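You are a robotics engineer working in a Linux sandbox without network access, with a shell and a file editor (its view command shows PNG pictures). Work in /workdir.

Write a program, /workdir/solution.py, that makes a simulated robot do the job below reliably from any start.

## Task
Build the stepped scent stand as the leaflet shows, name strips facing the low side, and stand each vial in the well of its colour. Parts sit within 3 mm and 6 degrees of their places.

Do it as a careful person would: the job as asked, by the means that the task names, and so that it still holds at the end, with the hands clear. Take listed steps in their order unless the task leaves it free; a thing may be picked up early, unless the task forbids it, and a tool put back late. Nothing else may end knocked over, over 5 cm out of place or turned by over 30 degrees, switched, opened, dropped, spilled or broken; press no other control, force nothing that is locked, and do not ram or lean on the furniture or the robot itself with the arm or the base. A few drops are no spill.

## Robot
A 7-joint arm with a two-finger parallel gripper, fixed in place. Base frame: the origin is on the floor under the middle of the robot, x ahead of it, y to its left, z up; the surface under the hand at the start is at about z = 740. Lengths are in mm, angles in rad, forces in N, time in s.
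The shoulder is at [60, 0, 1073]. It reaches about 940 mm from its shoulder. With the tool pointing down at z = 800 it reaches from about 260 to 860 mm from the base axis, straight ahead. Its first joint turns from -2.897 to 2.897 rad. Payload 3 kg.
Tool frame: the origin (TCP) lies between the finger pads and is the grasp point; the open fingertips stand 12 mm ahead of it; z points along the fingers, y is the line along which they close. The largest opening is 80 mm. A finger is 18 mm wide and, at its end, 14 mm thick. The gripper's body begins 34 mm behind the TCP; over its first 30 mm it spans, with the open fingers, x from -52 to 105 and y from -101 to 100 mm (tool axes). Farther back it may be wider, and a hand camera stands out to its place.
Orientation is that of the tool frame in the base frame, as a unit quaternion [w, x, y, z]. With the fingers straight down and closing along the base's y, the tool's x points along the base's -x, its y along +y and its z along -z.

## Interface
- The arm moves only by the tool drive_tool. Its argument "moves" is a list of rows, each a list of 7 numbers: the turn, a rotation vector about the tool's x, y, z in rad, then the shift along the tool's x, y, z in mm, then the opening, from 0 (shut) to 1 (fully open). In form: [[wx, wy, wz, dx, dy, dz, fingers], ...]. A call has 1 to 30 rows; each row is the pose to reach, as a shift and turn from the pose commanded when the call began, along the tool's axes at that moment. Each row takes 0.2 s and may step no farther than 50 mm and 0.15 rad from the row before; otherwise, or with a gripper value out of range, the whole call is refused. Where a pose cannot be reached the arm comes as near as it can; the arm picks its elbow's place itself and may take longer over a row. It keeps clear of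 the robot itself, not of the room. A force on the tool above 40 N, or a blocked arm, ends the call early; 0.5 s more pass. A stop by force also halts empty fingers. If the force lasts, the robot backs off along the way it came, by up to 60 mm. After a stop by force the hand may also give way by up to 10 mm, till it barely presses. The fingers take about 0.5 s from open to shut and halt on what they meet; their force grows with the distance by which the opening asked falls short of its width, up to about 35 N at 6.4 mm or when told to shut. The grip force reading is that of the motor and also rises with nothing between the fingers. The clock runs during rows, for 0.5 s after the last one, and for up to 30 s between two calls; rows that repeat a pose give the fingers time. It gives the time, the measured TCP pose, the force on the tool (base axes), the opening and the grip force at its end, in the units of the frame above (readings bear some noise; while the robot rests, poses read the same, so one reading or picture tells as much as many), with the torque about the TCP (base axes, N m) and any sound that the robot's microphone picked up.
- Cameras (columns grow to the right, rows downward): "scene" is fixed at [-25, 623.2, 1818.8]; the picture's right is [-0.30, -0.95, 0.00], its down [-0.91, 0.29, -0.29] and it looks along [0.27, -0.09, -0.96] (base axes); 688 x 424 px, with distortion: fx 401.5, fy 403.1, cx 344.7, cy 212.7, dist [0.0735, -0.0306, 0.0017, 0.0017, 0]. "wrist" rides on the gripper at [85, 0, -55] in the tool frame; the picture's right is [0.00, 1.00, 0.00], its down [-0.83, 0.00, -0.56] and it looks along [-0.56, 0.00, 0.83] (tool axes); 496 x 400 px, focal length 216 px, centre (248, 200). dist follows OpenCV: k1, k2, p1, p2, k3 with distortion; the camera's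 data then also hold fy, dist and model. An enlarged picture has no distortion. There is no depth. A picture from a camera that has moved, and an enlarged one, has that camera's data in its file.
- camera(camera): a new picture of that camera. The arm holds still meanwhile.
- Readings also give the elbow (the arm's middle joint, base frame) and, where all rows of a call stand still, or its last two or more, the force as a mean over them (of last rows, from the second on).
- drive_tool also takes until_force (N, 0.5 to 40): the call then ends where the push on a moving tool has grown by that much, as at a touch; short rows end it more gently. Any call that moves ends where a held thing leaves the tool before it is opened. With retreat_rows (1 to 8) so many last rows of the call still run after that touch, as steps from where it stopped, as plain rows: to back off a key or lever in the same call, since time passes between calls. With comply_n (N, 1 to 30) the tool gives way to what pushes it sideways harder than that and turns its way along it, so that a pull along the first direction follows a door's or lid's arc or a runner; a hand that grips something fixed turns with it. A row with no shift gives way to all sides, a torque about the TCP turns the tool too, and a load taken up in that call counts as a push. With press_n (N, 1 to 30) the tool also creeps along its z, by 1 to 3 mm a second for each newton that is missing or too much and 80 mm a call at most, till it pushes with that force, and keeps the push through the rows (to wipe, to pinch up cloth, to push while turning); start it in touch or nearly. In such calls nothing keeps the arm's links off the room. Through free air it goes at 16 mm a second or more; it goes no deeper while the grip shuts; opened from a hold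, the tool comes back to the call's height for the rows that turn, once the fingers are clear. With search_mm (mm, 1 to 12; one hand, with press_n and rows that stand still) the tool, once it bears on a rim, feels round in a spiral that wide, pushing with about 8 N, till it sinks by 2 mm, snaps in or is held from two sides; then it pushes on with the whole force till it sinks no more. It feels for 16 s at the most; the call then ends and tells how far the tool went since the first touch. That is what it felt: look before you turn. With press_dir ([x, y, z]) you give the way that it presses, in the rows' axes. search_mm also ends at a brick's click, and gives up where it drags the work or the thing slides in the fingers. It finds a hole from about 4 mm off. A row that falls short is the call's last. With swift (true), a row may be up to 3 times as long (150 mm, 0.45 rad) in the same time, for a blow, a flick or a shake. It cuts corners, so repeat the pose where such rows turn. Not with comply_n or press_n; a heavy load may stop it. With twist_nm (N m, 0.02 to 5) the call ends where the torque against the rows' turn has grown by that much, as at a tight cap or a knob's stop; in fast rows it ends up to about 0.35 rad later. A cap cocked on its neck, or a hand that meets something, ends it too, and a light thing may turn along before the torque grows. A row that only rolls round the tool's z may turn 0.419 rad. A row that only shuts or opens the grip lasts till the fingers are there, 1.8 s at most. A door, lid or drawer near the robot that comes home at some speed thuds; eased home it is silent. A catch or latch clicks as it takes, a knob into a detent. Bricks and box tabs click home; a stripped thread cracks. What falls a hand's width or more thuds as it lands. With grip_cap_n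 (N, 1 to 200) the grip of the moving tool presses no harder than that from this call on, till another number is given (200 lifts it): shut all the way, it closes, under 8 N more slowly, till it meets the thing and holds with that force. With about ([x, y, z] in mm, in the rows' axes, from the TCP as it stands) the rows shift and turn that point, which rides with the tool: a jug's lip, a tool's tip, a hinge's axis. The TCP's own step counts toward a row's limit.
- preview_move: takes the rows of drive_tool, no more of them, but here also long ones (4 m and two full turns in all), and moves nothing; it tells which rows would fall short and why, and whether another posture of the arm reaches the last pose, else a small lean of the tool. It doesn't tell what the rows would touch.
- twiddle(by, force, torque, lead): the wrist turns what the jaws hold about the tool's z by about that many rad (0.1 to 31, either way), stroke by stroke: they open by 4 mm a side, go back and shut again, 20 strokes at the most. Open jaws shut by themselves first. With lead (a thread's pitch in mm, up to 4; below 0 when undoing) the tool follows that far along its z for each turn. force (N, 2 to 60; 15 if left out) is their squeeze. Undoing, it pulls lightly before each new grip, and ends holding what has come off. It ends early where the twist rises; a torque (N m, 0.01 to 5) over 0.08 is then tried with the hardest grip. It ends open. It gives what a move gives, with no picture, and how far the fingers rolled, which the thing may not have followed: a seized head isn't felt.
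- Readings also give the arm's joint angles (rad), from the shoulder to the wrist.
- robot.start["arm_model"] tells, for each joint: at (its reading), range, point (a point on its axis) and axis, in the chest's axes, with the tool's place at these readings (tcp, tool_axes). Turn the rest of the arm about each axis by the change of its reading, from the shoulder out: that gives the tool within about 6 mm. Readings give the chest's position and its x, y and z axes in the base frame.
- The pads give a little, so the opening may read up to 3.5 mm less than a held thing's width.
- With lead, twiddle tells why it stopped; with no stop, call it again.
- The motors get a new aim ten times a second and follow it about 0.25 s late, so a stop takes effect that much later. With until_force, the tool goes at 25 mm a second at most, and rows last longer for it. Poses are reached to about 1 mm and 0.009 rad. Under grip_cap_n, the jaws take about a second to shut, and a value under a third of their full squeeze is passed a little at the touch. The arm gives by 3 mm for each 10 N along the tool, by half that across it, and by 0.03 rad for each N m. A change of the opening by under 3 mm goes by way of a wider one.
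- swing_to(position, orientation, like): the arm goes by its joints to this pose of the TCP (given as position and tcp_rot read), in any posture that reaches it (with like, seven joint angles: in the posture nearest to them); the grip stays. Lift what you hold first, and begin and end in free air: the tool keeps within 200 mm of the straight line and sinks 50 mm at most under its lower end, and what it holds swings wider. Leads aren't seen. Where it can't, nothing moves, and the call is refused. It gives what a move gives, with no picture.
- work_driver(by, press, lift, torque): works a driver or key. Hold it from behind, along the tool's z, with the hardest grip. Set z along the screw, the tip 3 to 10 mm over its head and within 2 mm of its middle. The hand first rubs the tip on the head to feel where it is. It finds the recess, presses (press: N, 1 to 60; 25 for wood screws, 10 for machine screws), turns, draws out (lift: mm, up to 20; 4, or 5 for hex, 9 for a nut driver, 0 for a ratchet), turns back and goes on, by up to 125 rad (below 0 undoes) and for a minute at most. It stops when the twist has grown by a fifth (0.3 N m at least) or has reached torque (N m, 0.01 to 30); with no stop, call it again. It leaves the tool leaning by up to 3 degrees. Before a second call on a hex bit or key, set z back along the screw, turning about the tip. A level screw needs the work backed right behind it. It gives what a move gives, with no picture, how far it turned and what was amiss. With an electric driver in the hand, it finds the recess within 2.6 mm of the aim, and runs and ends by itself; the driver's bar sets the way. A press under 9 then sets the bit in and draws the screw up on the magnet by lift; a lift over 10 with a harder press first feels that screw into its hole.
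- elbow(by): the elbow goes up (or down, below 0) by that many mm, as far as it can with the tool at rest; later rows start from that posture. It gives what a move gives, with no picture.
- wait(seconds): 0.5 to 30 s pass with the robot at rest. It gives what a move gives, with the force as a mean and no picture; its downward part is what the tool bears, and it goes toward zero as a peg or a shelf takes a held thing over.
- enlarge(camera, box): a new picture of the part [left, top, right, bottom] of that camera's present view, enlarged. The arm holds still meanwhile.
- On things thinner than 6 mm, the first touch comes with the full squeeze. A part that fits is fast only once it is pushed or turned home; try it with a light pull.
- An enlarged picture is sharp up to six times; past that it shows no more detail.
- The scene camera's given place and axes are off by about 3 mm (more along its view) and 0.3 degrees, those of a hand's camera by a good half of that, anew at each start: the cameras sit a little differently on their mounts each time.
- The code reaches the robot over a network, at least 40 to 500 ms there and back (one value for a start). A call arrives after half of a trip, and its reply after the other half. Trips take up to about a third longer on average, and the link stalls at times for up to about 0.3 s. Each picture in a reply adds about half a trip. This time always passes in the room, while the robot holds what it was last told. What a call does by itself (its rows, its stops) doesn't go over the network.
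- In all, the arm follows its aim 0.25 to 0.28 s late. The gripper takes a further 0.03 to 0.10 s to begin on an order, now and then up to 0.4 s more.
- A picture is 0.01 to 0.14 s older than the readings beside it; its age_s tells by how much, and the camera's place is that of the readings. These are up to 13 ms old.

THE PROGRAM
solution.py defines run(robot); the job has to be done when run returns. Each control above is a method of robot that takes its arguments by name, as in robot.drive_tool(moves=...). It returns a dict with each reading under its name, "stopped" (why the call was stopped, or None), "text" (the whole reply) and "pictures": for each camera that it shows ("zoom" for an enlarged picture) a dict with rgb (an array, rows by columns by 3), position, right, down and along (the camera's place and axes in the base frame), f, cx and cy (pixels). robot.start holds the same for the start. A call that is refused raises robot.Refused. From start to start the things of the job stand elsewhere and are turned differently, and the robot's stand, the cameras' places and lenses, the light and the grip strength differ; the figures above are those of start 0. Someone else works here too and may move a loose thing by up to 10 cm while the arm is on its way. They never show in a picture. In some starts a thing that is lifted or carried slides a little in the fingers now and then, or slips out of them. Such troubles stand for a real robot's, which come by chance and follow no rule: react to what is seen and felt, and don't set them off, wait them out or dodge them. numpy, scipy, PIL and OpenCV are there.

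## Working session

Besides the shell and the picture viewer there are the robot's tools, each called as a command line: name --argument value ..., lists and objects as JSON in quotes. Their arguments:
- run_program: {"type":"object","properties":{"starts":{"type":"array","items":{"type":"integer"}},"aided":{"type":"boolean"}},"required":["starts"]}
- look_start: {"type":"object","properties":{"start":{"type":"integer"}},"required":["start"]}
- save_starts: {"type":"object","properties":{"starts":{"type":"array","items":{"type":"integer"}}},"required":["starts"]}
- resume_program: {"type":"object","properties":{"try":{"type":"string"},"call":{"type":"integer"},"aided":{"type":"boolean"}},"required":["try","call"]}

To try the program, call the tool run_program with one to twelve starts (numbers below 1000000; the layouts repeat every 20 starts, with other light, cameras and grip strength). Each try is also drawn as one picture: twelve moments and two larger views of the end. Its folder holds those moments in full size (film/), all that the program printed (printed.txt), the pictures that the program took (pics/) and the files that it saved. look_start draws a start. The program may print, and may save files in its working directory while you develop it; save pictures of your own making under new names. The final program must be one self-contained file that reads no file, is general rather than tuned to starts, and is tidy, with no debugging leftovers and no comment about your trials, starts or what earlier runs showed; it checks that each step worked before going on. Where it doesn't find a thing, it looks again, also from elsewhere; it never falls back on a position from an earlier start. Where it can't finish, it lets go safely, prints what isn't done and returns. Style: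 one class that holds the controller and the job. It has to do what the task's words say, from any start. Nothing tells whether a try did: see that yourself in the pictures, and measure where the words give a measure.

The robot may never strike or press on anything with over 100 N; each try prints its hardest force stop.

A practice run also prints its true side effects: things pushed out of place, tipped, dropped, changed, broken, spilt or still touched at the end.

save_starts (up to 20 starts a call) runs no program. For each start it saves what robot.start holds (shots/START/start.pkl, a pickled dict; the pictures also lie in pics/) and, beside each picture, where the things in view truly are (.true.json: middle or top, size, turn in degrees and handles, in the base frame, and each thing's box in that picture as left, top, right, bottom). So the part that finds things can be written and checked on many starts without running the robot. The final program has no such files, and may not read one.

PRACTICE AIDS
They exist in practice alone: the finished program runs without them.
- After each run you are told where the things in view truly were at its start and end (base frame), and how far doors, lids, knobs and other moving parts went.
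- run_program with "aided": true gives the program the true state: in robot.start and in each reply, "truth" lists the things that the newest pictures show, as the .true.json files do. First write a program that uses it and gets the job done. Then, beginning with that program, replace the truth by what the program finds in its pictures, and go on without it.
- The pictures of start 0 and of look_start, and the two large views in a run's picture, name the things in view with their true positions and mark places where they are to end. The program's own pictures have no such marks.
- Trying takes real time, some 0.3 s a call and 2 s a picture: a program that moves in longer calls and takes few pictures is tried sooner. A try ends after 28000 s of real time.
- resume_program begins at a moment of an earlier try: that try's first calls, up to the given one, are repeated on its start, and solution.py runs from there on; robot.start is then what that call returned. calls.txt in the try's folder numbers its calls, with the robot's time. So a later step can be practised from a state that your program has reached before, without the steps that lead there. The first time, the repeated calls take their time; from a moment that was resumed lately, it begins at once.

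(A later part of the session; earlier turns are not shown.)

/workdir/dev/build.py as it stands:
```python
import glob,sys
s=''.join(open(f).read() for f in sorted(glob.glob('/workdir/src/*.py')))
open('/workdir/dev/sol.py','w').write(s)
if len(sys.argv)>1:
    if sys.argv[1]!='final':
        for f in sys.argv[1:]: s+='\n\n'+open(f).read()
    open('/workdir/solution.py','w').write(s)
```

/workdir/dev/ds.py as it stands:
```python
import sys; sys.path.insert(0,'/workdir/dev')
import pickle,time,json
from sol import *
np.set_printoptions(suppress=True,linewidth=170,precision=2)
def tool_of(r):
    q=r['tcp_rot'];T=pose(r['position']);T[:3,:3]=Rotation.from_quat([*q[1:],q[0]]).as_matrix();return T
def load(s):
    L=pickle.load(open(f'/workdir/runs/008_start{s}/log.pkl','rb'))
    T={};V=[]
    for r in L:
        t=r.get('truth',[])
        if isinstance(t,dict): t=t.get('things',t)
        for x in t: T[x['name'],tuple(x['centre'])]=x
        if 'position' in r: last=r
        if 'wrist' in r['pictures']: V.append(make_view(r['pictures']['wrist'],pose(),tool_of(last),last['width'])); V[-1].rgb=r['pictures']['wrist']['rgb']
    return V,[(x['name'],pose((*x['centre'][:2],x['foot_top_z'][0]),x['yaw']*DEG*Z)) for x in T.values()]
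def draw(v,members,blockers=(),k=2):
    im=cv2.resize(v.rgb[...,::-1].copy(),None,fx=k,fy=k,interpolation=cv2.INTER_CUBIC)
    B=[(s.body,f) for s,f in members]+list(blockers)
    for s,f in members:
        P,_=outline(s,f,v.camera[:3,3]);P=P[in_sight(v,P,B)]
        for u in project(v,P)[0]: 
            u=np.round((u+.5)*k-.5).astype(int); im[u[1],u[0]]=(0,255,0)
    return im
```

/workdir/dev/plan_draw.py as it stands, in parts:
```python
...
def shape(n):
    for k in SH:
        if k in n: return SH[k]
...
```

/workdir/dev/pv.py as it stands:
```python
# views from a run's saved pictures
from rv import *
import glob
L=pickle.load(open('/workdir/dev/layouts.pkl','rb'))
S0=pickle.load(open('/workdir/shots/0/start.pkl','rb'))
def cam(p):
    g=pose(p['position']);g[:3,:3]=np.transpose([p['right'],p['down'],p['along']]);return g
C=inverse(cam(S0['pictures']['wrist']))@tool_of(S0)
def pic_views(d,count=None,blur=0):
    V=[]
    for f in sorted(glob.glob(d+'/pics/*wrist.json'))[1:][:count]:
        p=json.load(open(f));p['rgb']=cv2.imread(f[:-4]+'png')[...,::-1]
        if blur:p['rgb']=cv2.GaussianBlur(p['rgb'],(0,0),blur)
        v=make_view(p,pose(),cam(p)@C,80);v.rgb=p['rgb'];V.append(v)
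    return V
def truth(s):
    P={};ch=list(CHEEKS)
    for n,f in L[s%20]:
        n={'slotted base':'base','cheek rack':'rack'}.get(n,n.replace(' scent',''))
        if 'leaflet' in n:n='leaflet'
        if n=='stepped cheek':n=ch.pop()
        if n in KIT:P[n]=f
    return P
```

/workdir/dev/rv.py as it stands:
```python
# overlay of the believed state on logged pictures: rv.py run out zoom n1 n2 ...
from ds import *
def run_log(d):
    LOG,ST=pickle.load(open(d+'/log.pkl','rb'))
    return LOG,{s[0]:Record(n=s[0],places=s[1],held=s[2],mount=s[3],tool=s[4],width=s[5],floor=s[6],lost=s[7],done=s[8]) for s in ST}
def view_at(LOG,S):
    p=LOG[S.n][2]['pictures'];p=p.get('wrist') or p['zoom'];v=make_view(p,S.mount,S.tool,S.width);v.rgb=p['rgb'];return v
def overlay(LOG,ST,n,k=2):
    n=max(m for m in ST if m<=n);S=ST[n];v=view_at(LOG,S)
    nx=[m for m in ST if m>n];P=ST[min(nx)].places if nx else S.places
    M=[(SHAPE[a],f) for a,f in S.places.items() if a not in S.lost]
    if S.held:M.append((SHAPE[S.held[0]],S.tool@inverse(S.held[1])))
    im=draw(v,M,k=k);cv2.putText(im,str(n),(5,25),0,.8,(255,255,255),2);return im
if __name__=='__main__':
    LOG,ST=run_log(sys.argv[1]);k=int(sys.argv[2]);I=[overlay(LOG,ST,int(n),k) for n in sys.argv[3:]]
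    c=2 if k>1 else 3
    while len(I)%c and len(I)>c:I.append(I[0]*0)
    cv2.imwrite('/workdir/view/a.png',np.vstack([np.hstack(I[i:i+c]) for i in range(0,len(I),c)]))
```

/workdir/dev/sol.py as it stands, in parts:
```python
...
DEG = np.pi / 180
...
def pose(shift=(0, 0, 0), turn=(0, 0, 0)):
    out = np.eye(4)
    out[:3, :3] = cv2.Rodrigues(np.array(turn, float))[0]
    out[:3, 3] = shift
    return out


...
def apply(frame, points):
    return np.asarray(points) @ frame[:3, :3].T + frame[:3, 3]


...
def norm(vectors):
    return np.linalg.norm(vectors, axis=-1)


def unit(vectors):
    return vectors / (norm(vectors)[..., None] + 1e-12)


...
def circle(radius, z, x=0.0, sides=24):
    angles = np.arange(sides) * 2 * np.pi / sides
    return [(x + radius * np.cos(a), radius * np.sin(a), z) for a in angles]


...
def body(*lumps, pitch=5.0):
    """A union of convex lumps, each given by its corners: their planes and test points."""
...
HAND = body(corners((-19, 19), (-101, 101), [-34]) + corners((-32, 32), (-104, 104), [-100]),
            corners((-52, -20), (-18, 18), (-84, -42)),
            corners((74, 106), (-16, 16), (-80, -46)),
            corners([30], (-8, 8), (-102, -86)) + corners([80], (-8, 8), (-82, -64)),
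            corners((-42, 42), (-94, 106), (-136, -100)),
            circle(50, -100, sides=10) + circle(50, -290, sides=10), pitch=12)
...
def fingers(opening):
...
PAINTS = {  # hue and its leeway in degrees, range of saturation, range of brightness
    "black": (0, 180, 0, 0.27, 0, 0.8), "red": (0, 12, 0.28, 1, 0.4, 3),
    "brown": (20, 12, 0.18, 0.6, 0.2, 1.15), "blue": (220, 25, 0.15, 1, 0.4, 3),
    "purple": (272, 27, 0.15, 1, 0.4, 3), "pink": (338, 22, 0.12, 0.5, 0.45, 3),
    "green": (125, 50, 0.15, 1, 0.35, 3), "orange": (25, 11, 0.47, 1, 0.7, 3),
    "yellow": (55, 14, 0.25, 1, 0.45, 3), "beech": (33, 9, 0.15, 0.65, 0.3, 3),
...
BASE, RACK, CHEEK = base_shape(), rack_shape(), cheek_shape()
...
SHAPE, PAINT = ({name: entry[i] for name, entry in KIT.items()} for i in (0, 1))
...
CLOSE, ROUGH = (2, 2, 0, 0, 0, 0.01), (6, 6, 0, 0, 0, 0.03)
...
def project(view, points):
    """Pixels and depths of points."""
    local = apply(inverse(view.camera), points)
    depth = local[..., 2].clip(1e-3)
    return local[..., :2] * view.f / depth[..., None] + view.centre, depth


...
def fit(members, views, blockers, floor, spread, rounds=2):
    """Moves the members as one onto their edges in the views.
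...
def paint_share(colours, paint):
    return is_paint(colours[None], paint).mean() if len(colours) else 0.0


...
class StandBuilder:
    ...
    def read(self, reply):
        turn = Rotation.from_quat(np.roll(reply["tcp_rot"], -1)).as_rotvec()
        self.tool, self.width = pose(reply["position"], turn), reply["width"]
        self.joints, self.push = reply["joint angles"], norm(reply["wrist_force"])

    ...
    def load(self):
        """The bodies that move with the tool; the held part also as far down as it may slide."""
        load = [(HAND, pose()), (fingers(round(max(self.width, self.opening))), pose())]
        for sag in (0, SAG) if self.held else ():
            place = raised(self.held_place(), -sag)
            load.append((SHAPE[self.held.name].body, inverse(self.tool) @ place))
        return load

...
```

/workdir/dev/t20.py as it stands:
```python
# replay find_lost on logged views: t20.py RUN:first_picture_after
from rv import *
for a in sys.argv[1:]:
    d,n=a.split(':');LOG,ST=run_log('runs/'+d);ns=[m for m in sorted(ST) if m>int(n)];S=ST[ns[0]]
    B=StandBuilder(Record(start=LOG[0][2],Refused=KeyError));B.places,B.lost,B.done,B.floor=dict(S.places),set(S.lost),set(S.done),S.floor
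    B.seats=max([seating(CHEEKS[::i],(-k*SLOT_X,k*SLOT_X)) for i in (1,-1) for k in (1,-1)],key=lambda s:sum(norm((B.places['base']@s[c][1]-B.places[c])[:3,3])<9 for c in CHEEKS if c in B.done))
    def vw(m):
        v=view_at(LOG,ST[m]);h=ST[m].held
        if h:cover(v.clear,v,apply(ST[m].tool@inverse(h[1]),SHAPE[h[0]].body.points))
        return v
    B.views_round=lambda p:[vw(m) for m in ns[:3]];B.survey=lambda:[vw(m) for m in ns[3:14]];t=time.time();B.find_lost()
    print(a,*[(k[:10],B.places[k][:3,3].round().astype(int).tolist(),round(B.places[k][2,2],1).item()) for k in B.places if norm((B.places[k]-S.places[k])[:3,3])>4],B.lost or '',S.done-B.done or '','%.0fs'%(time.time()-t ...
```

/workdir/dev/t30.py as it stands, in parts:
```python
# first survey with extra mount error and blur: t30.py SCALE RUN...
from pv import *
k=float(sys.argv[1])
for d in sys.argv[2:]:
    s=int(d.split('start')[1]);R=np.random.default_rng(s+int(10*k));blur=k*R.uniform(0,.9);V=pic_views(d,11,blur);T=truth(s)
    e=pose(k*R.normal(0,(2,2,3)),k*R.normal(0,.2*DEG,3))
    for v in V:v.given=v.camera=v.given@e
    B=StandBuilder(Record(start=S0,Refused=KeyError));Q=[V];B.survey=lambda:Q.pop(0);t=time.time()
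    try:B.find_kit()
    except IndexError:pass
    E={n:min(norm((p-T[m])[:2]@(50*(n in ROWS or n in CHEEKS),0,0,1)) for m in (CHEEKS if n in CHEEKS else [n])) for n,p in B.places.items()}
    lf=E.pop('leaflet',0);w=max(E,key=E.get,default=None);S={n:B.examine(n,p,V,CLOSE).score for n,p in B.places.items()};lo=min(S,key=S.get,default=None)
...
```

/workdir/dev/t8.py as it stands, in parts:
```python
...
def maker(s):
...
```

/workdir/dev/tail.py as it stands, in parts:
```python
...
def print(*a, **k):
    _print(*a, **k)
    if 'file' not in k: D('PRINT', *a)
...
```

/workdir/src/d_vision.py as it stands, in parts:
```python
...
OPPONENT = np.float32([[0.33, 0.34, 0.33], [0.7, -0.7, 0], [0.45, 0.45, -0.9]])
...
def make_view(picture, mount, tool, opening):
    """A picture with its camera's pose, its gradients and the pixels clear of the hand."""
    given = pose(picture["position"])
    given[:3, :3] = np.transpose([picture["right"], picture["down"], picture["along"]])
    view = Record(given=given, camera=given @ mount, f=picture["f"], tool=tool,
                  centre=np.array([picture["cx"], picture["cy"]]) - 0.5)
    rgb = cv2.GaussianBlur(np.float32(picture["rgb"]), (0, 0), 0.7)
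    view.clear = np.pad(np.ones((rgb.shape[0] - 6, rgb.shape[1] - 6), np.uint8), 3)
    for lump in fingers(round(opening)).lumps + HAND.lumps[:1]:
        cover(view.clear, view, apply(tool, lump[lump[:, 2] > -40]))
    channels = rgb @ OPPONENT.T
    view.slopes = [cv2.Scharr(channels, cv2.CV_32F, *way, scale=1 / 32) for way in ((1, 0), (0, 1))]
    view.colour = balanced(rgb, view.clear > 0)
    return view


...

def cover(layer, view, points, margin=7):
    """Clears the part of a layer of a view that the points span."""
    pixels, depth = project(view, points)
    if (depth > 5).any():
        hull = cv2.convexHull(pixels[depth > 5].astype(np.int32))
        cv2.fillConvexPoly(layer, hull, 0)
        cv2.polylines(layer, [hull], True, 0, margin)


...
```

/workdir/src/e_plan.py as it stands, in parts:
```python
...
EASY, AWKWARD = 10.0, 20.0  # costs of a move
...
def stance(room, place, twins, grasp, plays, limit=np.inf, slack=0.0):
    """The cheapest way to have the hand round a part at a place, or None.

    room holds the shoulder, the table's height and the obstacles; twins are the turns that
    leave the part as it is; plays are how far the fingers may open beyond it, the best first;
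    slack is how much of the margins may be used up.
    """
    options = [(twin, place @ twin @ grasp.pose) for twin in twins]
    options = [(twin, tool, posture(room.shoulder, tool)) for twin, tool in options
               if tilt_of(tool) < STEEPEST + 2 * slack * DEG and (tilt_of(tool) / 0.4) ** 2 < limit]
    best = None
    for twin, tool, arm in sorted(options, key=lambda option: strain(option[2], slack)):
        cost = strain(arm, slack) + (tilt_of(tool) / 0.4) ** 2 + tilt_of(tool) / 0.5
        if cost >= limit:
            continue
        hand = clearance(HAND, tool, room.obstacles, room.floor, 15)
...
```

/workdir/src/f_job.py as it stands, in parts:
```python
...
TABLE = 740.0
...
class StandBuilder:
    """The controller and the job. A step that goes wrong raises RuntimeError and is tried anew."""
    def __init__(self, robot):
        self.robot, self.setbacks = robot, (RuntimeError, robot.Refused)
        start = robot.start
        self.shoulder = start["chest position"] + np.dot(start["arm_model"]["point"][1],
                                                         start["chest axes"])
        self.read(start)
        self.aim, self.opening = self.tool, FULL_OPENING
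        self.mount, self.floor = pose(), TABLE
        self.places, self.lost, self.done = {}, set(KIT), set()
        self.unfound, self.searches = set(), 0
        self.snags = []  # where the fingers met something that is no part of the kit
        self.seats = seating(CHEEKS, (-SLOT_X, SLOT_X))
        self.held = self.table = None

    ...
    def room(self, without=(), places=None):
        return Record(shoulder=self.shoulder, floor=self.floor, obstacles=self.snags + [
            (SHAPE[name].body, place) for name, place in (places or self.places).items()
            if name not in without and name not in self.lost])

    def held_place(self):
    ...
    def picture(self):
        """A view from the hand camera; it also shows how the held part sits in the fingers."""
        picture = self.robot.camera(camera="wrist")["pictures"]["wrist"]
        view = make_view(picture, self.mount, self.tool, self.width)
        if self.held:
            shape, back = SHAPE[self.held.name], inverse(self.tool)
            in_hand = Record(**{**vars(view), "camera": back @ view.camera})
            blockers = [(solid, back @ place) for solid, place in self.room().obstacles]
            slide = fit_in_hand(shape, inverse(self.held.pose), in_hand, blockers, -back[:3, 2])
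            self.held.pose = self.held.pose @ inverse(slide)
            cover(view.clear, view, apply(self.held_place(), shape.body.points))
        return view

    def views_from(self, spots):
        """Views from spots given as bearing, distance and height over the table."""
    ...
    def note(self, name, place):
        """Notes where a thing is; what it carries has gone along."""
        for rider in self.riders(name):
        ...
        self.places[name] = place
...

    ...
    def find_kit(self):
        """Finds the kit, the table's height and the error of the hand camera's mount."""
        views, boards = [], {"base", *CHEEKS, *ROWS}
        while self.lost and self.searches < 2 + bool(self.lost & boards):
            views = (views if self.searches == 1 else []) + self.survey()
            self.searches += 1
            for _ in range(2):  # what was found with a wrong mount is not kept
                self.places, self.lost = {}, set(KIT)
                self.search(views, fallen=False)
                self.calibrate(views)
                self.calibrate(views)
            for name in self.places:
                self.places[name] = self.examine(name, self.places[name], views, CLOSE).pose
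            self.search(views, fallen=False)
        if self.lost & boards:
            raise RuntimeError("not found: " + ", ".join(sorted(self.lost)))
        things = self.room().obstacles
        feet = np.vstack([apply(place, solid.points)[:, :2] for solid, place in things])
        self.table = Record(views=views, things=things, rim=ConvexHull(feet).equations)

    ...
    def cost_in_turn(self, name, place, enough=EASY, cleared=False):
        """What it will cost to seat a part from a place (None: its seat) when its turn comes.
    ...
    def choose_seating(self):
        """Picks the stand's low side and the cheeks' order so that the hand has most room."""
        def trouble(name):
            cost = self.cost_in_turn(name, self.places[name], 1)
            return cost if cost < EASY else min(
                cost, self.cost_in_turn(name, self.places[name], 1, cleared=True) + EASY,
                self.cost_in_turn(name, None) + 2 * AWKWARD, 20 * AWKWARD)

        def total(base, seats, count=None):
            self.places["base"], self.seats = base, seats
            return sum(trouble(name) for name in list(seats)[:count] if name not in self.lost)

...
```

```bash
cd /workdir && cat > dev/t37.py <<'E'
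from pv import *
R=pickle.load(open('dev/raw.pkl','rb'))
def grey(px,tint,even):
    c=px/tint;least,most=c.min(1),c.max(1);light=least>=.5*np.percentile(least,90);plain=light&(least>even*most)
    return np.median(px[plain if plain.sum()>55 else light],0).clip(1)
def glare(raw,ref):
    c=np.float32(raw/ref);least=raw.min(1) if len(raw) else raw[:,0];c[(raw[:,0]>249)&(190<least)&(least<247),0]*=1.1;return c
casts={s:grey(np.float32(v[0][0]),1,0) for s,v in R.items()}
A=np.array([np.log(c/c[1]) for c in casts.values()])
print('log r/g, b/g percentiles',np.percentile(A[:,[0,2]],[0,1,10,50,90,99,100],axis=0).T.round(2),'325:',np.log(casts[325]/casts[325][1]).round(2))
dv=[np.abs(np.log((g:=np.median([grey(np.float32(p),1,0) for p,_ in v[1:]],0))/g[1])-np.log(casts[s]/casts[s][1])).max() for s,v in R.items() if len(v)>1]
print('start picture vs survey tint',np.percentile(dv,[50,90,100]).round(3))
for label,even in (('old',None),('new .72',.72),('new .85',.85)):
    S={}
    for s,v in R.items():
        refs=[grey(np.float32(p),casts[s] if even else 1,even or .72) for p,_ in v]
        for n in v[0][1]:
            c=np.vstack([glare(col[n],r) for (_,col),r in zip(v,refs)])
            if len(c)>(8 if len(v)==1 else 0) and (len(v)>1 or 'vial' not in n):
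                h=cv2.cvtColor(c[None],cv2.COLOR_RGB2HSV)[0];h[:,0]=(h[:,0]-PAINTS[PAINT[n]][0]+180)%360-180
                S.setdefault((n,len(v)>1),[]).append((round(paint_share(c,PAINT[n]),2),s,*np.median(h,0)))
    print(label)
    for k in sorted(S,key=lambda k:(not k[1],k[0])):
        if k[0] in('leaflet','rack','second cheek') or not k[1] and 'shelf' not in k[0]:continue
        a=np.array(sorted(S[k]));print('  %-9s'%k[0][:9],int(k[1]),' '.join('%.2f@%d'%tuple(r[:2]) for r in a[:2]),'h %.0f..%.0f'%(a[:,2].min(),a[:,2].max()),end=' |')
    print()
E
OMP_NUM_THREADS=1 python3 dev/t37.py
```

```text
log r/g, b/g percentiles [[-0.14 -0.06 -0.01  0.04  0.08  0.11  0.23]
 [-0.21 -0.18 -0.13 -0.08 -0.02  0.04  0.1 ]] 325: [ 0.23  0.   -0.19]
start picture vs survey tint [0.02 0.04 0.14]
old
  base      1 0.75@209 0.78@317 h 2..5 |  base note 1 0.67@1004 0.77@218 h 0..3 |  black via 1 0.51@201 0.61@207 h -139..17 |  blue vial 1 0.79@314 0.83@84 h -6..-2 |  brown via 1 0.48@209 0.50@201 h -7..4 |  first che 1 0.76@211 0.79@132 h -0..3 |  green via 1 0.65@116 0.76@203 h -2..19 |  heart not 1 0.30@325 0.61@1040 h 3..25 |  orange vi 1 0.35@203 0.48@1004 h -5..5 |  pink vial 1 0.68@211 0.73@64 h -9..8 |  purple vi 1 0.78@1149 0.79@116 h -11..5 |  red vial  1 0.54@209 0.60@317 h -4..5 |  top note  1 0.66@84 0.70@133 h -9..11 |  yellow vi 1 0.63@138 0.65@84 h -7..2 |  base note 0 0.50@1084 0.62@1107 h -8..3 |  heart not 0 0.58@1109 0.59@1099 h 7..17 |  top note  0 0.68@6 0.74@1031 h -12..12 |
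new .72
  base      1 0.75@209 0.77@317 h 2..5 |  base note 1 0.63@1004 0.77@218 h 0..4 |  black via 1 0.52@201 0.66@207 h -140..20 |  blue vial 1 0.79@314 0.83@84 h -6..-2 |  brown via 1 0.48@209 0.51@218 h -7..3 |  first che 1 0.78@211 0.79@132 h -0..3 |  green via 1 0.65@116 0.76@203 h 2..20 |  heart not 1 0.61@322 0.61@1040 h 4..15 |  orange vi 1 0.35@203 0.45@1004 h -5..5 |  pink vial 1 0.63@211 0.72@64 h -10..4 |  purple vi 1 0.78@1149 0.79@116 h -11..0 |  red vial  1 0.54@209 0.61@317 h -4..4 |  top note  1 0.59@133 0.60@84 h -9..11 |  yellow vi 1 0.63@138 0.64@84 h -7..2 |  base note 0 0.50@1084 0.62@1107 h -8..5 |  heart not 0 0.58@1109 0.59@1099 h 8..16 |  top note  0 0.50@1073 0.68@6 h -12..13 |
new .85
  base      1 0.56@79 0.73@72 h 2..5 |  base note 1 0.68@1004 0.77@218 h -1..3 |  black via 1 0.62@201 0.65@207 h -138..29 |  blue vial 1 0.79@314 0.83@84 h -8..-2 |  brown via 1 0.49@209 0.52@218 h -7..3 |  first che 1 0.76@211 0.79@132 h -1..3 |  green via 1 0.66@116 0.75@1116 h -8..19 |  heart not 1 0.38@79 0.61@1040 h 3..23 |  orange vi 1 0.35@203 0.45@1004 h -6..5 |  pink vial 1 0.68@211 0.73@64 h -9..14 |  purple vi 1 0.69@79 0.78@209 h -10..19 |  red vial  1 0.54@209 0.60@317 h -4..5 |  top note  1 0.66@84 0.76@1004 h -10..9 |  yellow vi 1 0.63@138 0.65@84 h -8..1 |  base note 0 0.50@1084 0.62@1107 h -8..3 |  heart not 0 0.58@1109 0.59@1099 h 7..20 |  top note  0 0.68@6 0.74@1031 h -12..12 |
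```

```bash
cd /workdir && python3 - <<'E'
s=open('dev/t37.py').read()
s=s.replace("for label,even in (('old',None),('new .72',.72),('new .85',.85)):","""print([(s,np.log(casts[s]/casts[s][1])[[0,2]].round(2).tolist()) for s in sorted(casts,key=lambda s:-norm(np.log(casts[s]/casts[s][1])-(.04,0,-.08)))[:7]])
casts.update({s:np.median([grey(np.float32(p),1,0) for p,_ in v[1:]],0) for s,v in R.items() if len(v)>1})
c2={s:np.median([unit(grey(np.float32(p),1,0)) for p,_ in v[1:]],0) for s,v in R.items() if len(v)>1}
print('unit first?',max(norm(unit(casts[s])-unit(c2[s])) for s in c2));casts.update(c2)
R={s:v for s,v in R.items() if len(v)>1}
for label,even in (('survey .8',.8),):""")
open('dev/t38.py','w').write(s)
E
OMP_NUM_THREADS=1 python3 dev/t38.py | tail -4 | sed -E 's/(\.[0-9]{2})[0-9]{5,}/\1/g'; grep -n "make_view\|balanced\|\.colour" src/*.py dev/tail.py dev/rv.py dev/t20.py dev/t32.py | cut -c1-130
```

```text
[(1089, [-0.14, 0.10]), (325, [0.23, -0.18]), (79, [-0.05, 0.07]), (1061, [-0.05, 0.03]), (1101, [-0.05, 0.03]), (1149, [-0.05, 0.01]), (138, [0.07, -0.20])]
unit first? 0.01
survey .8
  base      1 0.76@209 0.81@92 h 2..5 |  base note 1 0.67@1004 0.77@218 h -1..3 |  black via 1 0.53@201 0.65@207 h -138..9 |  blue vial 1 0.79@314 0.83@84 h -6..-2 |  brown via 1 0.48@209 0.52@201 h -7..3 |  first che 1 0.79@132 0.79@211 h -0..3 |  green via 1 0.65@116 0.76@203 h 2..20 |  heart not 1 0.61@1040 0.63@322 h 3..14 |  orange vi 1 0.35@203 0.45@1004 h -5..5 |  pink vial 1 0.66@211 0.73@64 h -10..4 |  purple vi 1 0.78@1149 0.79@116 h -10..-2 |  red vial  1 0.54@209 0.61@1149 h -4..4 |  top note  1 0.63@84 0.73@133 h -9..11 |  yellow vi 1 0.63@138 0.65@84 h -7..2 |
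src/d_vision.py:25:def make_view(picture, mount, tool, opening):
src/d_vision.py:37:    view.colour = balanced(rgb, view.clear > 0)
src/d_vision.py:41:def balanced(rgb, clear):
src/d_vision.py:242:    seen = [sample(view.colour, project(view, points)[0][None])[0][in_sight(view, points, blockers)]
src/d_vision.py:269:    painted = is_paint(view.colour, "deep black" if paint == "black" else paint) * telling
src/d_vision.py:358:            flat, weight = flatten(chart, view, view.colour @ (160 * OPPONENT.T), z)
src/f_job.py:157:        view = make_view(picture, self.mount, self.tool, self.width)
dev/rv.py:7:    p=LOG[S.n][2]['pictures'];p=p.get('wrist') or p['zoom'];v=make_view(p,S.mount,S.tool,S.width);v.rgb=p['rgb'];retur
```

```bash
cd /workdir && python3 - <<'E'
def rep(p,*pairs):
    s=open(p).read()
    for a,b in zip(pairs[::2],pairs[1::2]):
        assert s.count(a)==1,(p,a,s.count(a)); s=s.replace(a,b)
    open(p,'w').write(s)
s=open('src/d_vision.py').read()
old=s[s.index('    rgb = cv2.GaussianBlur(np.float32(picture["rgb"]), (0, 0), 0.7)'):s.index('def cover(')]
new='''    view.raw = cv2.GaussianBlur(np.float32(picture["rgb"]), (0, 0), 0.7)
    view.clear = np.pad(np.ones(np.subtract(view.raw.shape[:2], 6), np.uint8), 3)
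    for lump in fingers(round(opening)).lumps + HAND.lumps[:1]:
        cover(view.clear, view, apply(tool, lump[lump[:, 2] > -40]))
    channels = view.raw @ OPPONENT.T
    view.slopes = [cv2.Scharr(channels, cv2.CV_32F, *way, scale=1 / 32) for way in ((1, 0), (0, 1))]
    return view


def light_grey(view, tint=None):
    """The colour of a view's light pixels; given the light's tint, of those that have it."""
    rgb = view.raw[view.clear > 0]
    untinted = rgb if tint is None else rgb / tint
    least, most = untinted.min(1), untinted.max(1)
    light = least >= 0.5 * np.percentile(least, 90)
    plain = light & (least > 0.8 * most)
    return np.median(rgb[light if tint is None or plain.sum() < 500 else plain], 0).clip(1)


def balance(view, tint):
    """Gives a view its colours, as multiples of its plain light grey."""
    view.colour, least = view.raw / light_grey(view, tint), view.raw.min(2)
    view.colour[(view.raw[..., 0] > 249) & (190 < least) & (least < 247), 0] *= 1.1  # clipped red


'''
rep('src/d_vision.py',old,new)
rep('src/f_job.py',
'self.mount, self.floor = pose(), TABLE','self.mount, self.floor, self.tint = pose(), TABLE, None',
'''shape.body.points))
        return view
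''','''shape.body.points))
        balance(view, self.tint)
        return view
''',
'''"""Finds the kit, the table's height and the error of the hand camera's mount."""''',
'''"""Finds the kit, the table's height, the light's tint and the hand camera's mount."""''',
'''            self.searches += 1
            for _ in range(2):''','''            self.searches += 1
            self.tint = np.median([unit(light_grey(view)) for view in views], 0)
            for view in views:
                balance(view, self.tint)
            for _ in range(2):''')
rep('dev/pv.py',"v.rgb=p['rgb'];V.append(v)","balance(v,None);v.rgb=p['rgb'];V.append(v)")
rep('dev/rv.py',"v.rgb=p['rgb'];","balance(v,1);v.rgb=p['rgb'];")
E
python3 dev/build.py
cat > dev/t39.py <<'E'
# costs of both low sides after a replayed survey
from pv import *
for d in sys.argv[1:]:
    V=pic_views(d,11);B=StandBuilder(Record(start=pickle.load(open('shots/%s/start.pkl'%d.split('start')[1],'rb')),Refused=KeyError));B.survey=lambda:V;B.find_kit();B.choose_seating()
    print(B.shoulder.round(1),B.floor,B.lost)
    for k in (0,1):
        b=B.places['base'];print(round(np.arctan2(b[1,0],b[0,0])/DEG),' '.join('%s %.0f/%.0f'%(n[:4],B.cost_in_turn(n,B.places[n],1),B.cost_in_turn(n,None,1)) for n in B.seats))
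        B.places['base']=b@pose(turn=np.pi*Z)
E
OMP_NUM_THREADS=1 python3 dev/t30.py 0 runs/042_start325 runs/042_start329
```

```text
325 m3 b0.0  pink v 1.5 lf 4 second 0.51 z-0.3 37s
329 m2 b0.0  heart  1.5 lf 10 second 0.50 z-0.6 39s
```

save_starts --starts '[309,329]'

```text
shots/309: start.pkl, pics/000_scene.true.json, pics/000_wrist.true.json
shots/329: start.pkl, pics/000_scene.true.json, pics/000_wrist.true.json
```

```bash
cd /workdir && OMP_NUM_THREADS=1 python3 dev/t39.py runs/042_start329 runs/040_start309; cat dev/t32.py
```

```text
[  59.9    0.1 1072.9] 739.3685950635928 set()
44 firs 12/9 seco 5/1 base 0/0 hear 1/0 top  1/0 gree 1/1 oran 0/0 yell 3/0 blue 6/11 purp 10/2 pink 0/2 blac 35/60 red  4/5 brow 3/4
-136 firs 4/1 seco inf/12 base 1/0 hear 0/0 top  inf/0 gree 0/0 oran 0/0 yell 2/2 blue 0/1 purp 10/2 pink 7/12 blac 4/4 red  3/5 brow 5/10
[  60.     0.  1072.9] 740.1015702839321 set()
-136 seco inf/12 firs 3/1 base 1/0 hear 0/0 top  inf/0 gree 0/0 oran 0/0 yell 2/2 blue 0/1 purp 10/2 pink 7/12 blac 4/4 red  3/5 brow 6/11
44 seco 5/1 firs 12/9 base 0/0 hear 1/0 top  1/0 gree 1/1 oran 0/0 yell 3/0 blue 6/11 purp 10/2 pink 0/2 blac inf/inf red  4/5 brow 3/4
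# planner fuzz: t32.py MODE first last   (MODE: noise, vial, board, shove)
from t8 import *
def advance(B,name,o,limit=8):
    for k in range(limit):
        m=B.next_move(name)
        if not m:o.append(name[:5]+':XXXX');break
        B.places[m.name]=m.goal;seated=m.name==name and B.is_seated(name)
        if not seated or m.cost>20:o.append('%s%s:%.0f%s'%('' if seated else 'D-' if m.drags else 'P-',m.name[:3],m.cost,'e'*(m.grasp.width==64)))
        if seated:break
    else:o.append('LOOP')
    B.places[name]=B.goal(name);B.done.add(name)
def setup(mode,s):
    R=np.random.default_rng(s);B=maker(s)
    for n in B.places:
        if n not in CHEEKS:B.note(n,pose(R.normal(0,6 if n=='leaflet' else .8,3)*(1,1,0))@B.places[n])
    B.choose_seating();order=list(B.seats)
    if mode=='noise':return B,order,''
    i=R.integers(5,14) if mode=='vial' else R.integers(0,5) if mode=='board' else R.integers(0,14);name=order[i]
    for n in order[:i]:advance(B,n,[])
    what=name if mode!='shove' else 'base' if R.random()<.35 else 'rack' if name in CHEEKS else name
    sh=SHAPE[what];old=B.places[what]
    for _ in range(999):
        d=R.normal(size=3)*(1,1,0);d*=R.uniform(20,100)/norm(d)
        if mode=='shove':p=pose(d)@old@pose(turn=R.normal(0,.15)*Z)
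        else:
            at=old[:3,3]+(B.goal(name)-old)[:3,3]*max(R.uniform(-1,1),0)+d;at[2]=740
            p=pose(at,R.uniform(0,6.28)*Z)@sh.rests[0 if name in ROWS and R.random()<.6 else R.integers(1,len(sh.rests))]
        if clearance(sh.body,p,B.room([what,*B.riders(what)]).obstacles,-np.inf,9)>=(8 if mode=='shove' else 0) and max(B.table.rim@(*p[:2,3],1))<20:break
    else:p=old
    B.note(what,p)
    return B,order[i:] if mode=='shove' else [name],'%s@%d r%.0f up%.0f'%(what[:9],i,norm((p[:3,3]-B.shoulder)[:2]),p[2,2])
if __name__=='__main__':
    mode=sys.argv[1];bad=n=0
    for s in (range(int(sys.argv[2]),int(sys.argv[3])) if sys.argv[2]!='-' else map(int,sys.argv[3:])):
        B,names,txt=setup(mode,s);o=[];t=time.time()
        for name in names:advance(B,name,o)
        o=' '.join(o);fail='XX' in o or 'LOOP' in o;bad+=fail;n+=1
        if fail or o.count('-')>3 or sys.argv[2]=='-':print(s,txt,o,'%.0fs'%(time.time()-t),flush=True)
    print(mode,'bad',bad,'of',n)
```

```bash
cd /workdir; cat > dev/t40.py <<'E'
# where the base is seen in each picture of a run
from pv import *
d=sys.argv[1];s=int(d.split('start')[1]);T=truth(s);V=pic_views(d,int(sys.argv[2]))
calls=[l.split()[0] for l in open(d+'/calls.txt') if 'camera' in l]
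for k,v in enumerate(V):
    f=max((fit([(BASE,g)],[v],[],740,ROUGH) and Record(g=g,**vars(fit([(BASE,g)],[v],[],740,ROUGH))) for g in (T['base'],pose((-2,-9,0))@T['base'])),key=lambda f:f.score)
    if f.amount>60 and f.score>.3 and k>8:print(k,calls[k],(f.motion@f.g-T['base'])[:2,3].round().astype(int),end='; ')
E
OMP_NUM_THREADS=1 python3 dev/t40.py runs/042_start321 56
```

```text
11 26 [0 1]; 14 40 [ 1 -2]; 15 42 [ 0 -1]; 16 47 [0 0]; 17 50 [ 1 -2]; 18 52 [ 1 -3]; 19 56 [ 1 -4]; 20 60 [ 1 -6]; 21 65 [1 3]; 22 67 [2 3]; 23 79 [ 1 -6]; 24 82 [ 0 -7]; 25 88 [ -4 -11]; 26 91 [ -2 -11]; 27 93 [ -3 -12]; 28 95 [ -2 -12]; 29 97 [ -3 -10]; 32 111 [ -2 -11]; 33 113 [ -2 -11]; 34 115 [-6 -7]; 35 117 [ -3 -11]; 41 142 [  0 -10]; 42 145 [ -2 -11]; 43 147 [ -1 -11]; 44 149 [ -2 -11]; 48 163 [-5 -7]; 51 172 [-4 -8]; 52 174 [-18 -13]; 55 186 [  5 -14]; 
```

```bash
cd /workdir && sed -n 56,90p runs/042_start321/calls.txt | awk '{printf "%s:%s %s; ", $1,$2,substr($4,1,3)}'; cat > dev/t41.py <<'E'
from pv import *
d=sys.argv[1];s=int(d.split('start')[1]);ks=list(map(int,sys.argv[2:]));V=pic_views(d,max(ks)+1)
B=StandBuilder(Record(start=S0,Refused=KeyError));B.survey=lambda:V[:11];B.find_kit();I=[]
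for k in ks:
    v=V[k];v.camera=v.given@B.mount;im=v.rgb[...,::-1].copy()
    for x,y in project(v,apply(B.places['base'],BASE.edges[:,:3]))[0].clip(-99,999):cv2.circle(im,(int(x),int(y)),1,(0,255,0),-1)
    cv2.putText(im,'%d %s'%(k,v.tool[:3,3].round()),(5,20),0,.6,(255,255,255),2);I.append(cv2.resize(im,(330,266),interpolation=cv2.INTER_AREA))
cv2.imwrite('view/c.png',np.vstack([np.hstack(I[i:i+4]) for i in range(0,len(I),4)]))
E
OMP_NUM_THREADS=1 python3 dev/t41.py runs/042_start321 16 19 20 21 22 23 24 26
```

```text
56:130.0 cam; 57:131.4 dri; 58:132.7 dri; 59:135.4 dri; 60:135.8 cam; 61:137.5 dri; 62:140.6 dri; 63:146.1 dri; 64:148.7 dri; 65:149.1 cam; 66:153.9 dri; 67:154.3 cam; 68:156.4 dri; 69:157.5 dri; 70:158.6 dri; 71:159.7 dri; 72:160.8 dri; 73:161.9 dri; 74:163.0 dri; 75:164.9 dri; 76:167.4 dri; 77:181.5 dri; 78:183.4 dri; 79:183.8 cam; 80:186.2 dri; 81:189.2 dri; 82:189.5 cam; 83:191.8 dri; 84:193.1 elb; 85:194.5 elb; 86:199.9 dri; 87:203.4 dri; 88:203.8 cam; 89:207.2 dri; 90:210.3 dri; 
```

View /workdir/view/c.png

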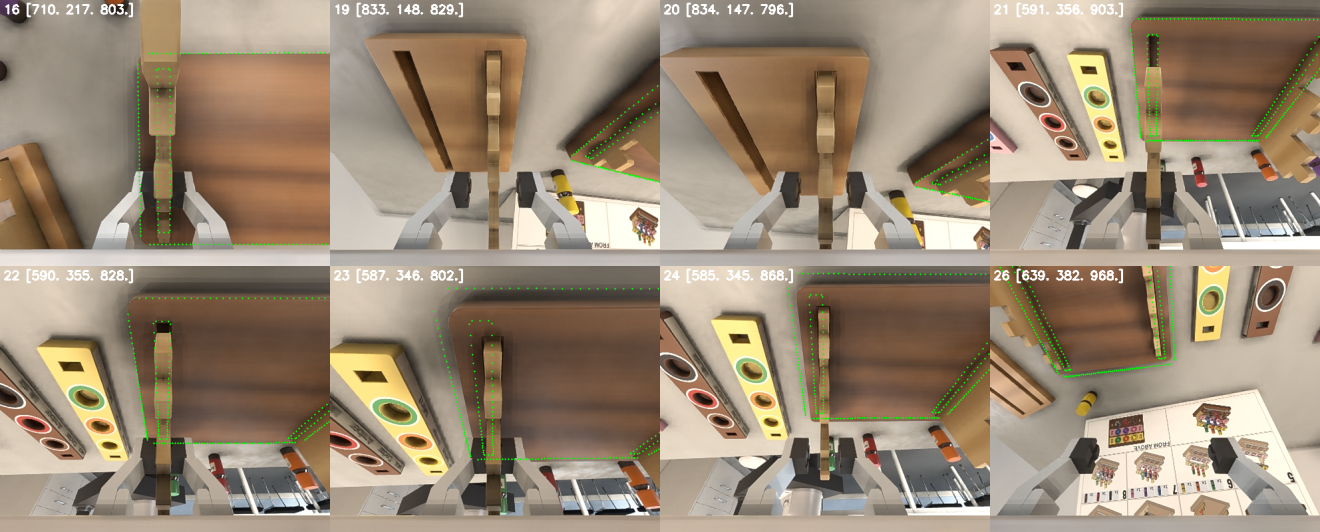

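```bash
cd /workdir && cat > dev/rp.py <<'E'
def rep(p,*pairs):
    s=open(p).read()
    for a,b in zip(pairs[::2],pairs[1::2]):
        assert s.count(a)==1,(p,a,s.count(a)); s=s.replace(a,b)
    open(p,'w').write(s)
E
PYTHONPATH=dev python3 - <<'E'
from rp import rep
rep('src/f_job.py',
'''            cost = self.cost_in_turn(name, self.places[name], 1)
            return cost if cost < EASY else min(
                cost, self.cost_in_turn(name, self.places[name], 1, cleared=True) + EASY,
                self.cost_in_turn(name, None) + 2 * AWKWARD, 20 * AWKWARD)
''','''            cost = self.cost_in_turn(name, self.places[name], 1)
            if cost < EASY:
                return cost
            cleared = self.cost_in_turn(name, self.places[name], 1, cleared=True)
            seat = self.cost_in_turn(name, None)
            risk = 8 * max(seat - AWKWARD, 0)  # a seat barely in reach may turn out beyond it
            return min(min(cost, cleared + EASY, seat + 2 * AWKWARD) + risk, 30 * AWKWARD)
''',
'''that is no part of the kit
''','''that is no part of the kit
        self.slack = 0.0  # how much of the margins is given up to get at a part
''',
'''        return Record(shoulder=self.shoulder, floor=self.floor, obstacles=self.snags + [
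            (SHAPE[name].body, place) for name, place in (places or self.places).items()
            if name not in without and name not in self.lost])
''','''        things = [(SHAPE[name].body, place) for name, place in (places or self.places).items()
                  if name not in without and name not in self.lost]
        return Record(shoulder=self.shoulder, floor=self.floor, obstacles=self.snags + things,
                      slack=self.slack)
''',
'''        self.snags = []
        self.held = Record(''','''        self.snags, self.slack = [], 0.0
        self.held = Record(''',
'''            self.snags = []
            self.lost.add(name)
''','''            self.snags, self.slack = [], min(self.slack + 0.4, 1.2)
            self.lost.add(name)
''')
rep('src/e_plan.py',
'''    slack is how much of the margins may be used up.
    """
''','''    slack, added to the room's, is how much of the margins may be used up.
    """
    slack += room.slack
''')
rep('dev/t32.py',"    if mode=='noise':return B,order,''\n","""    if mode=='drift':
        B.note('base',pose(R.normal(0,4,3)*(1,1,0))@B.places['base']@pose(turn=R.normal(0,.015)*Z));B.note('leaflet',pose(R.normal(0,4,3)*(1,1,0))@B.places['leaflet'])
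    if mode in('noise','drift'):return B,order,''
""")
E
python3 dev/build.py; cat > dev/t42.py <<'E'
from t8 import *
for s in range(int(sys.argv[1]),int(sys.argv[2])):
    B=maker(s);B.choose_seating();o=[]
    for k in (0,1):
        c={n:(B.cost_in_turn(n,B.places[n],1),B.cost_in_turn(n,None,1)) for n in B.seats}
        o.append(' '.join('%s%.0f/%.0f'%(n[:3],*v) for n,v in c.items() if v[1]>14 or v[0]>20 and k==0));B.places['base']=B.places['base']@pose(turn=np.pi*Z)
    print(s,' || '.join(o),flush=True)
E
cd dev; export OMP_NUM_THREADS=1; (python3 t42.py 0 10 > /tmp/a.txt &  python3 t42.py 10 20 > /tmp/b.txt; wait); cat /tmp/a.txt /tmp/b.txt | cut -c1-150
```

```text
Traceback (most recent call last):
  File "/workdir/dev/t42.py", line 1, in <module>
    from t8 import *
  File "/workdir/dev/t8.py", line 4, in <module>
    L=pickle.load(open('dev/layouts.pkl','rb'))
                  ~~~~^^^^^^^^^^^^^^^^^^^^^^^^
FileNotFoundError: [Errno 2] No such file or directory: 'dev/layouts.pkl'
Traceback (most recent call last):
  File "/workdir/dev/t42.py", line 1, in <module>
    from t8 import *
  File "/workdir/dev/t8.py", line 4, in <module>
    L=pickle.load(open('dev/layouts.pkl','rb'))
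                  ~~~~^^^^^^^^^^^^^^^^^^^^^^^^
FileNotFoundError: [Errno 2] No such file or directory: 'dev/layouts.pkl'
```

```bash
cd /workdir; export OMP_NUM_THREADS=1; (python3 dev/t42.py 0 10 > /tmp/a.txt &  python3 dev/t42.py 10 20 > /tmp/b.txt; wait); cat /tmp/a.txt /tmp/b.txt | cut -c1-150
```

```text
0  || 
1  || 
2  || 
3 heainf/1 || 
4  || 
5  || 
6 top20/0 || 
7  || 
8  || 
9 firinf/12 topinf/0 || blainf/inf
10  || 
11  || 
12 fir30/1 topinf/0 pininf/2 || 
13  || 
14  || 
15  || 
16  || 
17 topinf/0 || 
18 top11/14 || basinf/inf blainf/inf redinf/inf broinf/inf
19 broinf/4 || 
```

```bash
cd /workdir; export OMP_NUM_THREADS=1; (timeout 560 python3 dev/t32.py drift 0 30 > /tmp/a.txt 2>&1 &  timeout 560 python3 dev/t32.py drift 30 60 > /tmp/b.txt 2>&1; wait); cat /tmp/a.txt /tmp/b.txt | cut -c1-150
```

```text
drift bad 0 of 30
drift bad 0 of 30
```

```bash
cd /workdir; export OMP_NUM_THREADS=1; cat >> dev/t39.py <<'E'
    B.places['base']=B.places['base']@pose(turn=np.pi*Z)
    for B.slack in (0,.4,.8,1.2):print('other side, slack',B.slack,'%.0f'%B.cost_in_turn('black vial',B.places['black vial']),end='; ')
    print()
E
(python3 dev/t39.py runs/042_start329 > /tmp/a.txt & python3 dev/t39.py runs/040_start309 > /tmp/b.txt; wait); cat /tmp/a.txt /tmp/b.txt | awk 'NR%4==2{print substr($0,1,20)} NR%4==0'
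(timeout 500 python3 dev/t30.py 0 runs/041_* runs/038_start1149 > /tmp/a.txt 2>&1 & timeout 500 python3 dev/t30.py 0 runs/040_start30[0-6] $(ls -d runs/*_start79 runs/*_start138 runs/*_start203 runs/*_start1040 | tail -4) > /tmp/b.txt 2>&1; wait); cat /tmp/a.txt /tmp/b.txt | cut -c1-80 | paste - -
```

```text
-136 seco inf/12 fir
other side, slack 0 35; other side, slack 0.4 35; other side, slack 0.8 35; other side, slack 1.2 35; 
-136 seco inf/12 fir
other side, slack 0 inf; other side, slack 0.4 36; other side, slack 0.8 36; other side, slack 1.2 36; 
310 m2 b0.0  orange 1.0 lf 10 second 0.51 z-0.9 37s	311 m2 b0.0  pink v 1.3 lf 1 black  0.51 z-0.1 42s
312 m3 b0.0  red vi 1.0 lf 9 second 0.44 z0.2 45s	313 m4 b0.0  base n 2.1 lf 2 black  0.47 z-1.0 57s
314 m5 b0.0  orange 1.4 lf 3 black  0.52 z-0.1 40s	315 m1 b0.0  brown  1.4 lf 9 black  0.39 z-0.5 47s
316 m3 b0.0  base n 0.9 lf 6 brown  0.42 z-0.7 59s	317 m1 b0.0  yellow 0.8 lf 6 green  0.46 z-0.1 54s
318 m1 b0.0  red vi 1.0 lf 5 second 0.48 z-0.3 54s	319 m3 b0.0  heart  1.8 lf 9 brown  0.40 z-0.6 58s
300 m1 b0.0  purple 1.1 lf 1 black  0.48 z-0.4 37s	301 m2 b0.0  base n 0.8 lf 2 second 0.49 z-0.5 44s
302 m2 b0.0  brown  0.7 lf 7 brown  0.53 z-0.2 45s	303 m2 b0.0  yellow 1.3 lf 9 purple 0.48 z0.1 56s
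304 m2 b0.0  purple 1.5 lf 2 purple 0.48 z-0.1 37s	305 m1 b0.0  pink v 1.2 lf 4 second 0.53 z-0.7 45s
306 m2 b0.0  second 1.1 lf 3 green  0.40 z-0.8 59s	79 m2 b0.0  heart  1.1 lf 8 brown  0.45 z-0.4 62s
138 m4 b0.0  rack 1.1 lf 4 second 0.44 z-0.5 58s	
```

```bash
cd /workdir && python3 dev/build.py final && awk 'length>100' solution.py | wc -l && python3 -c "import solution; print('ok')" && cp solution.py dev/keep/final4.py
```

```text
0
ok
```

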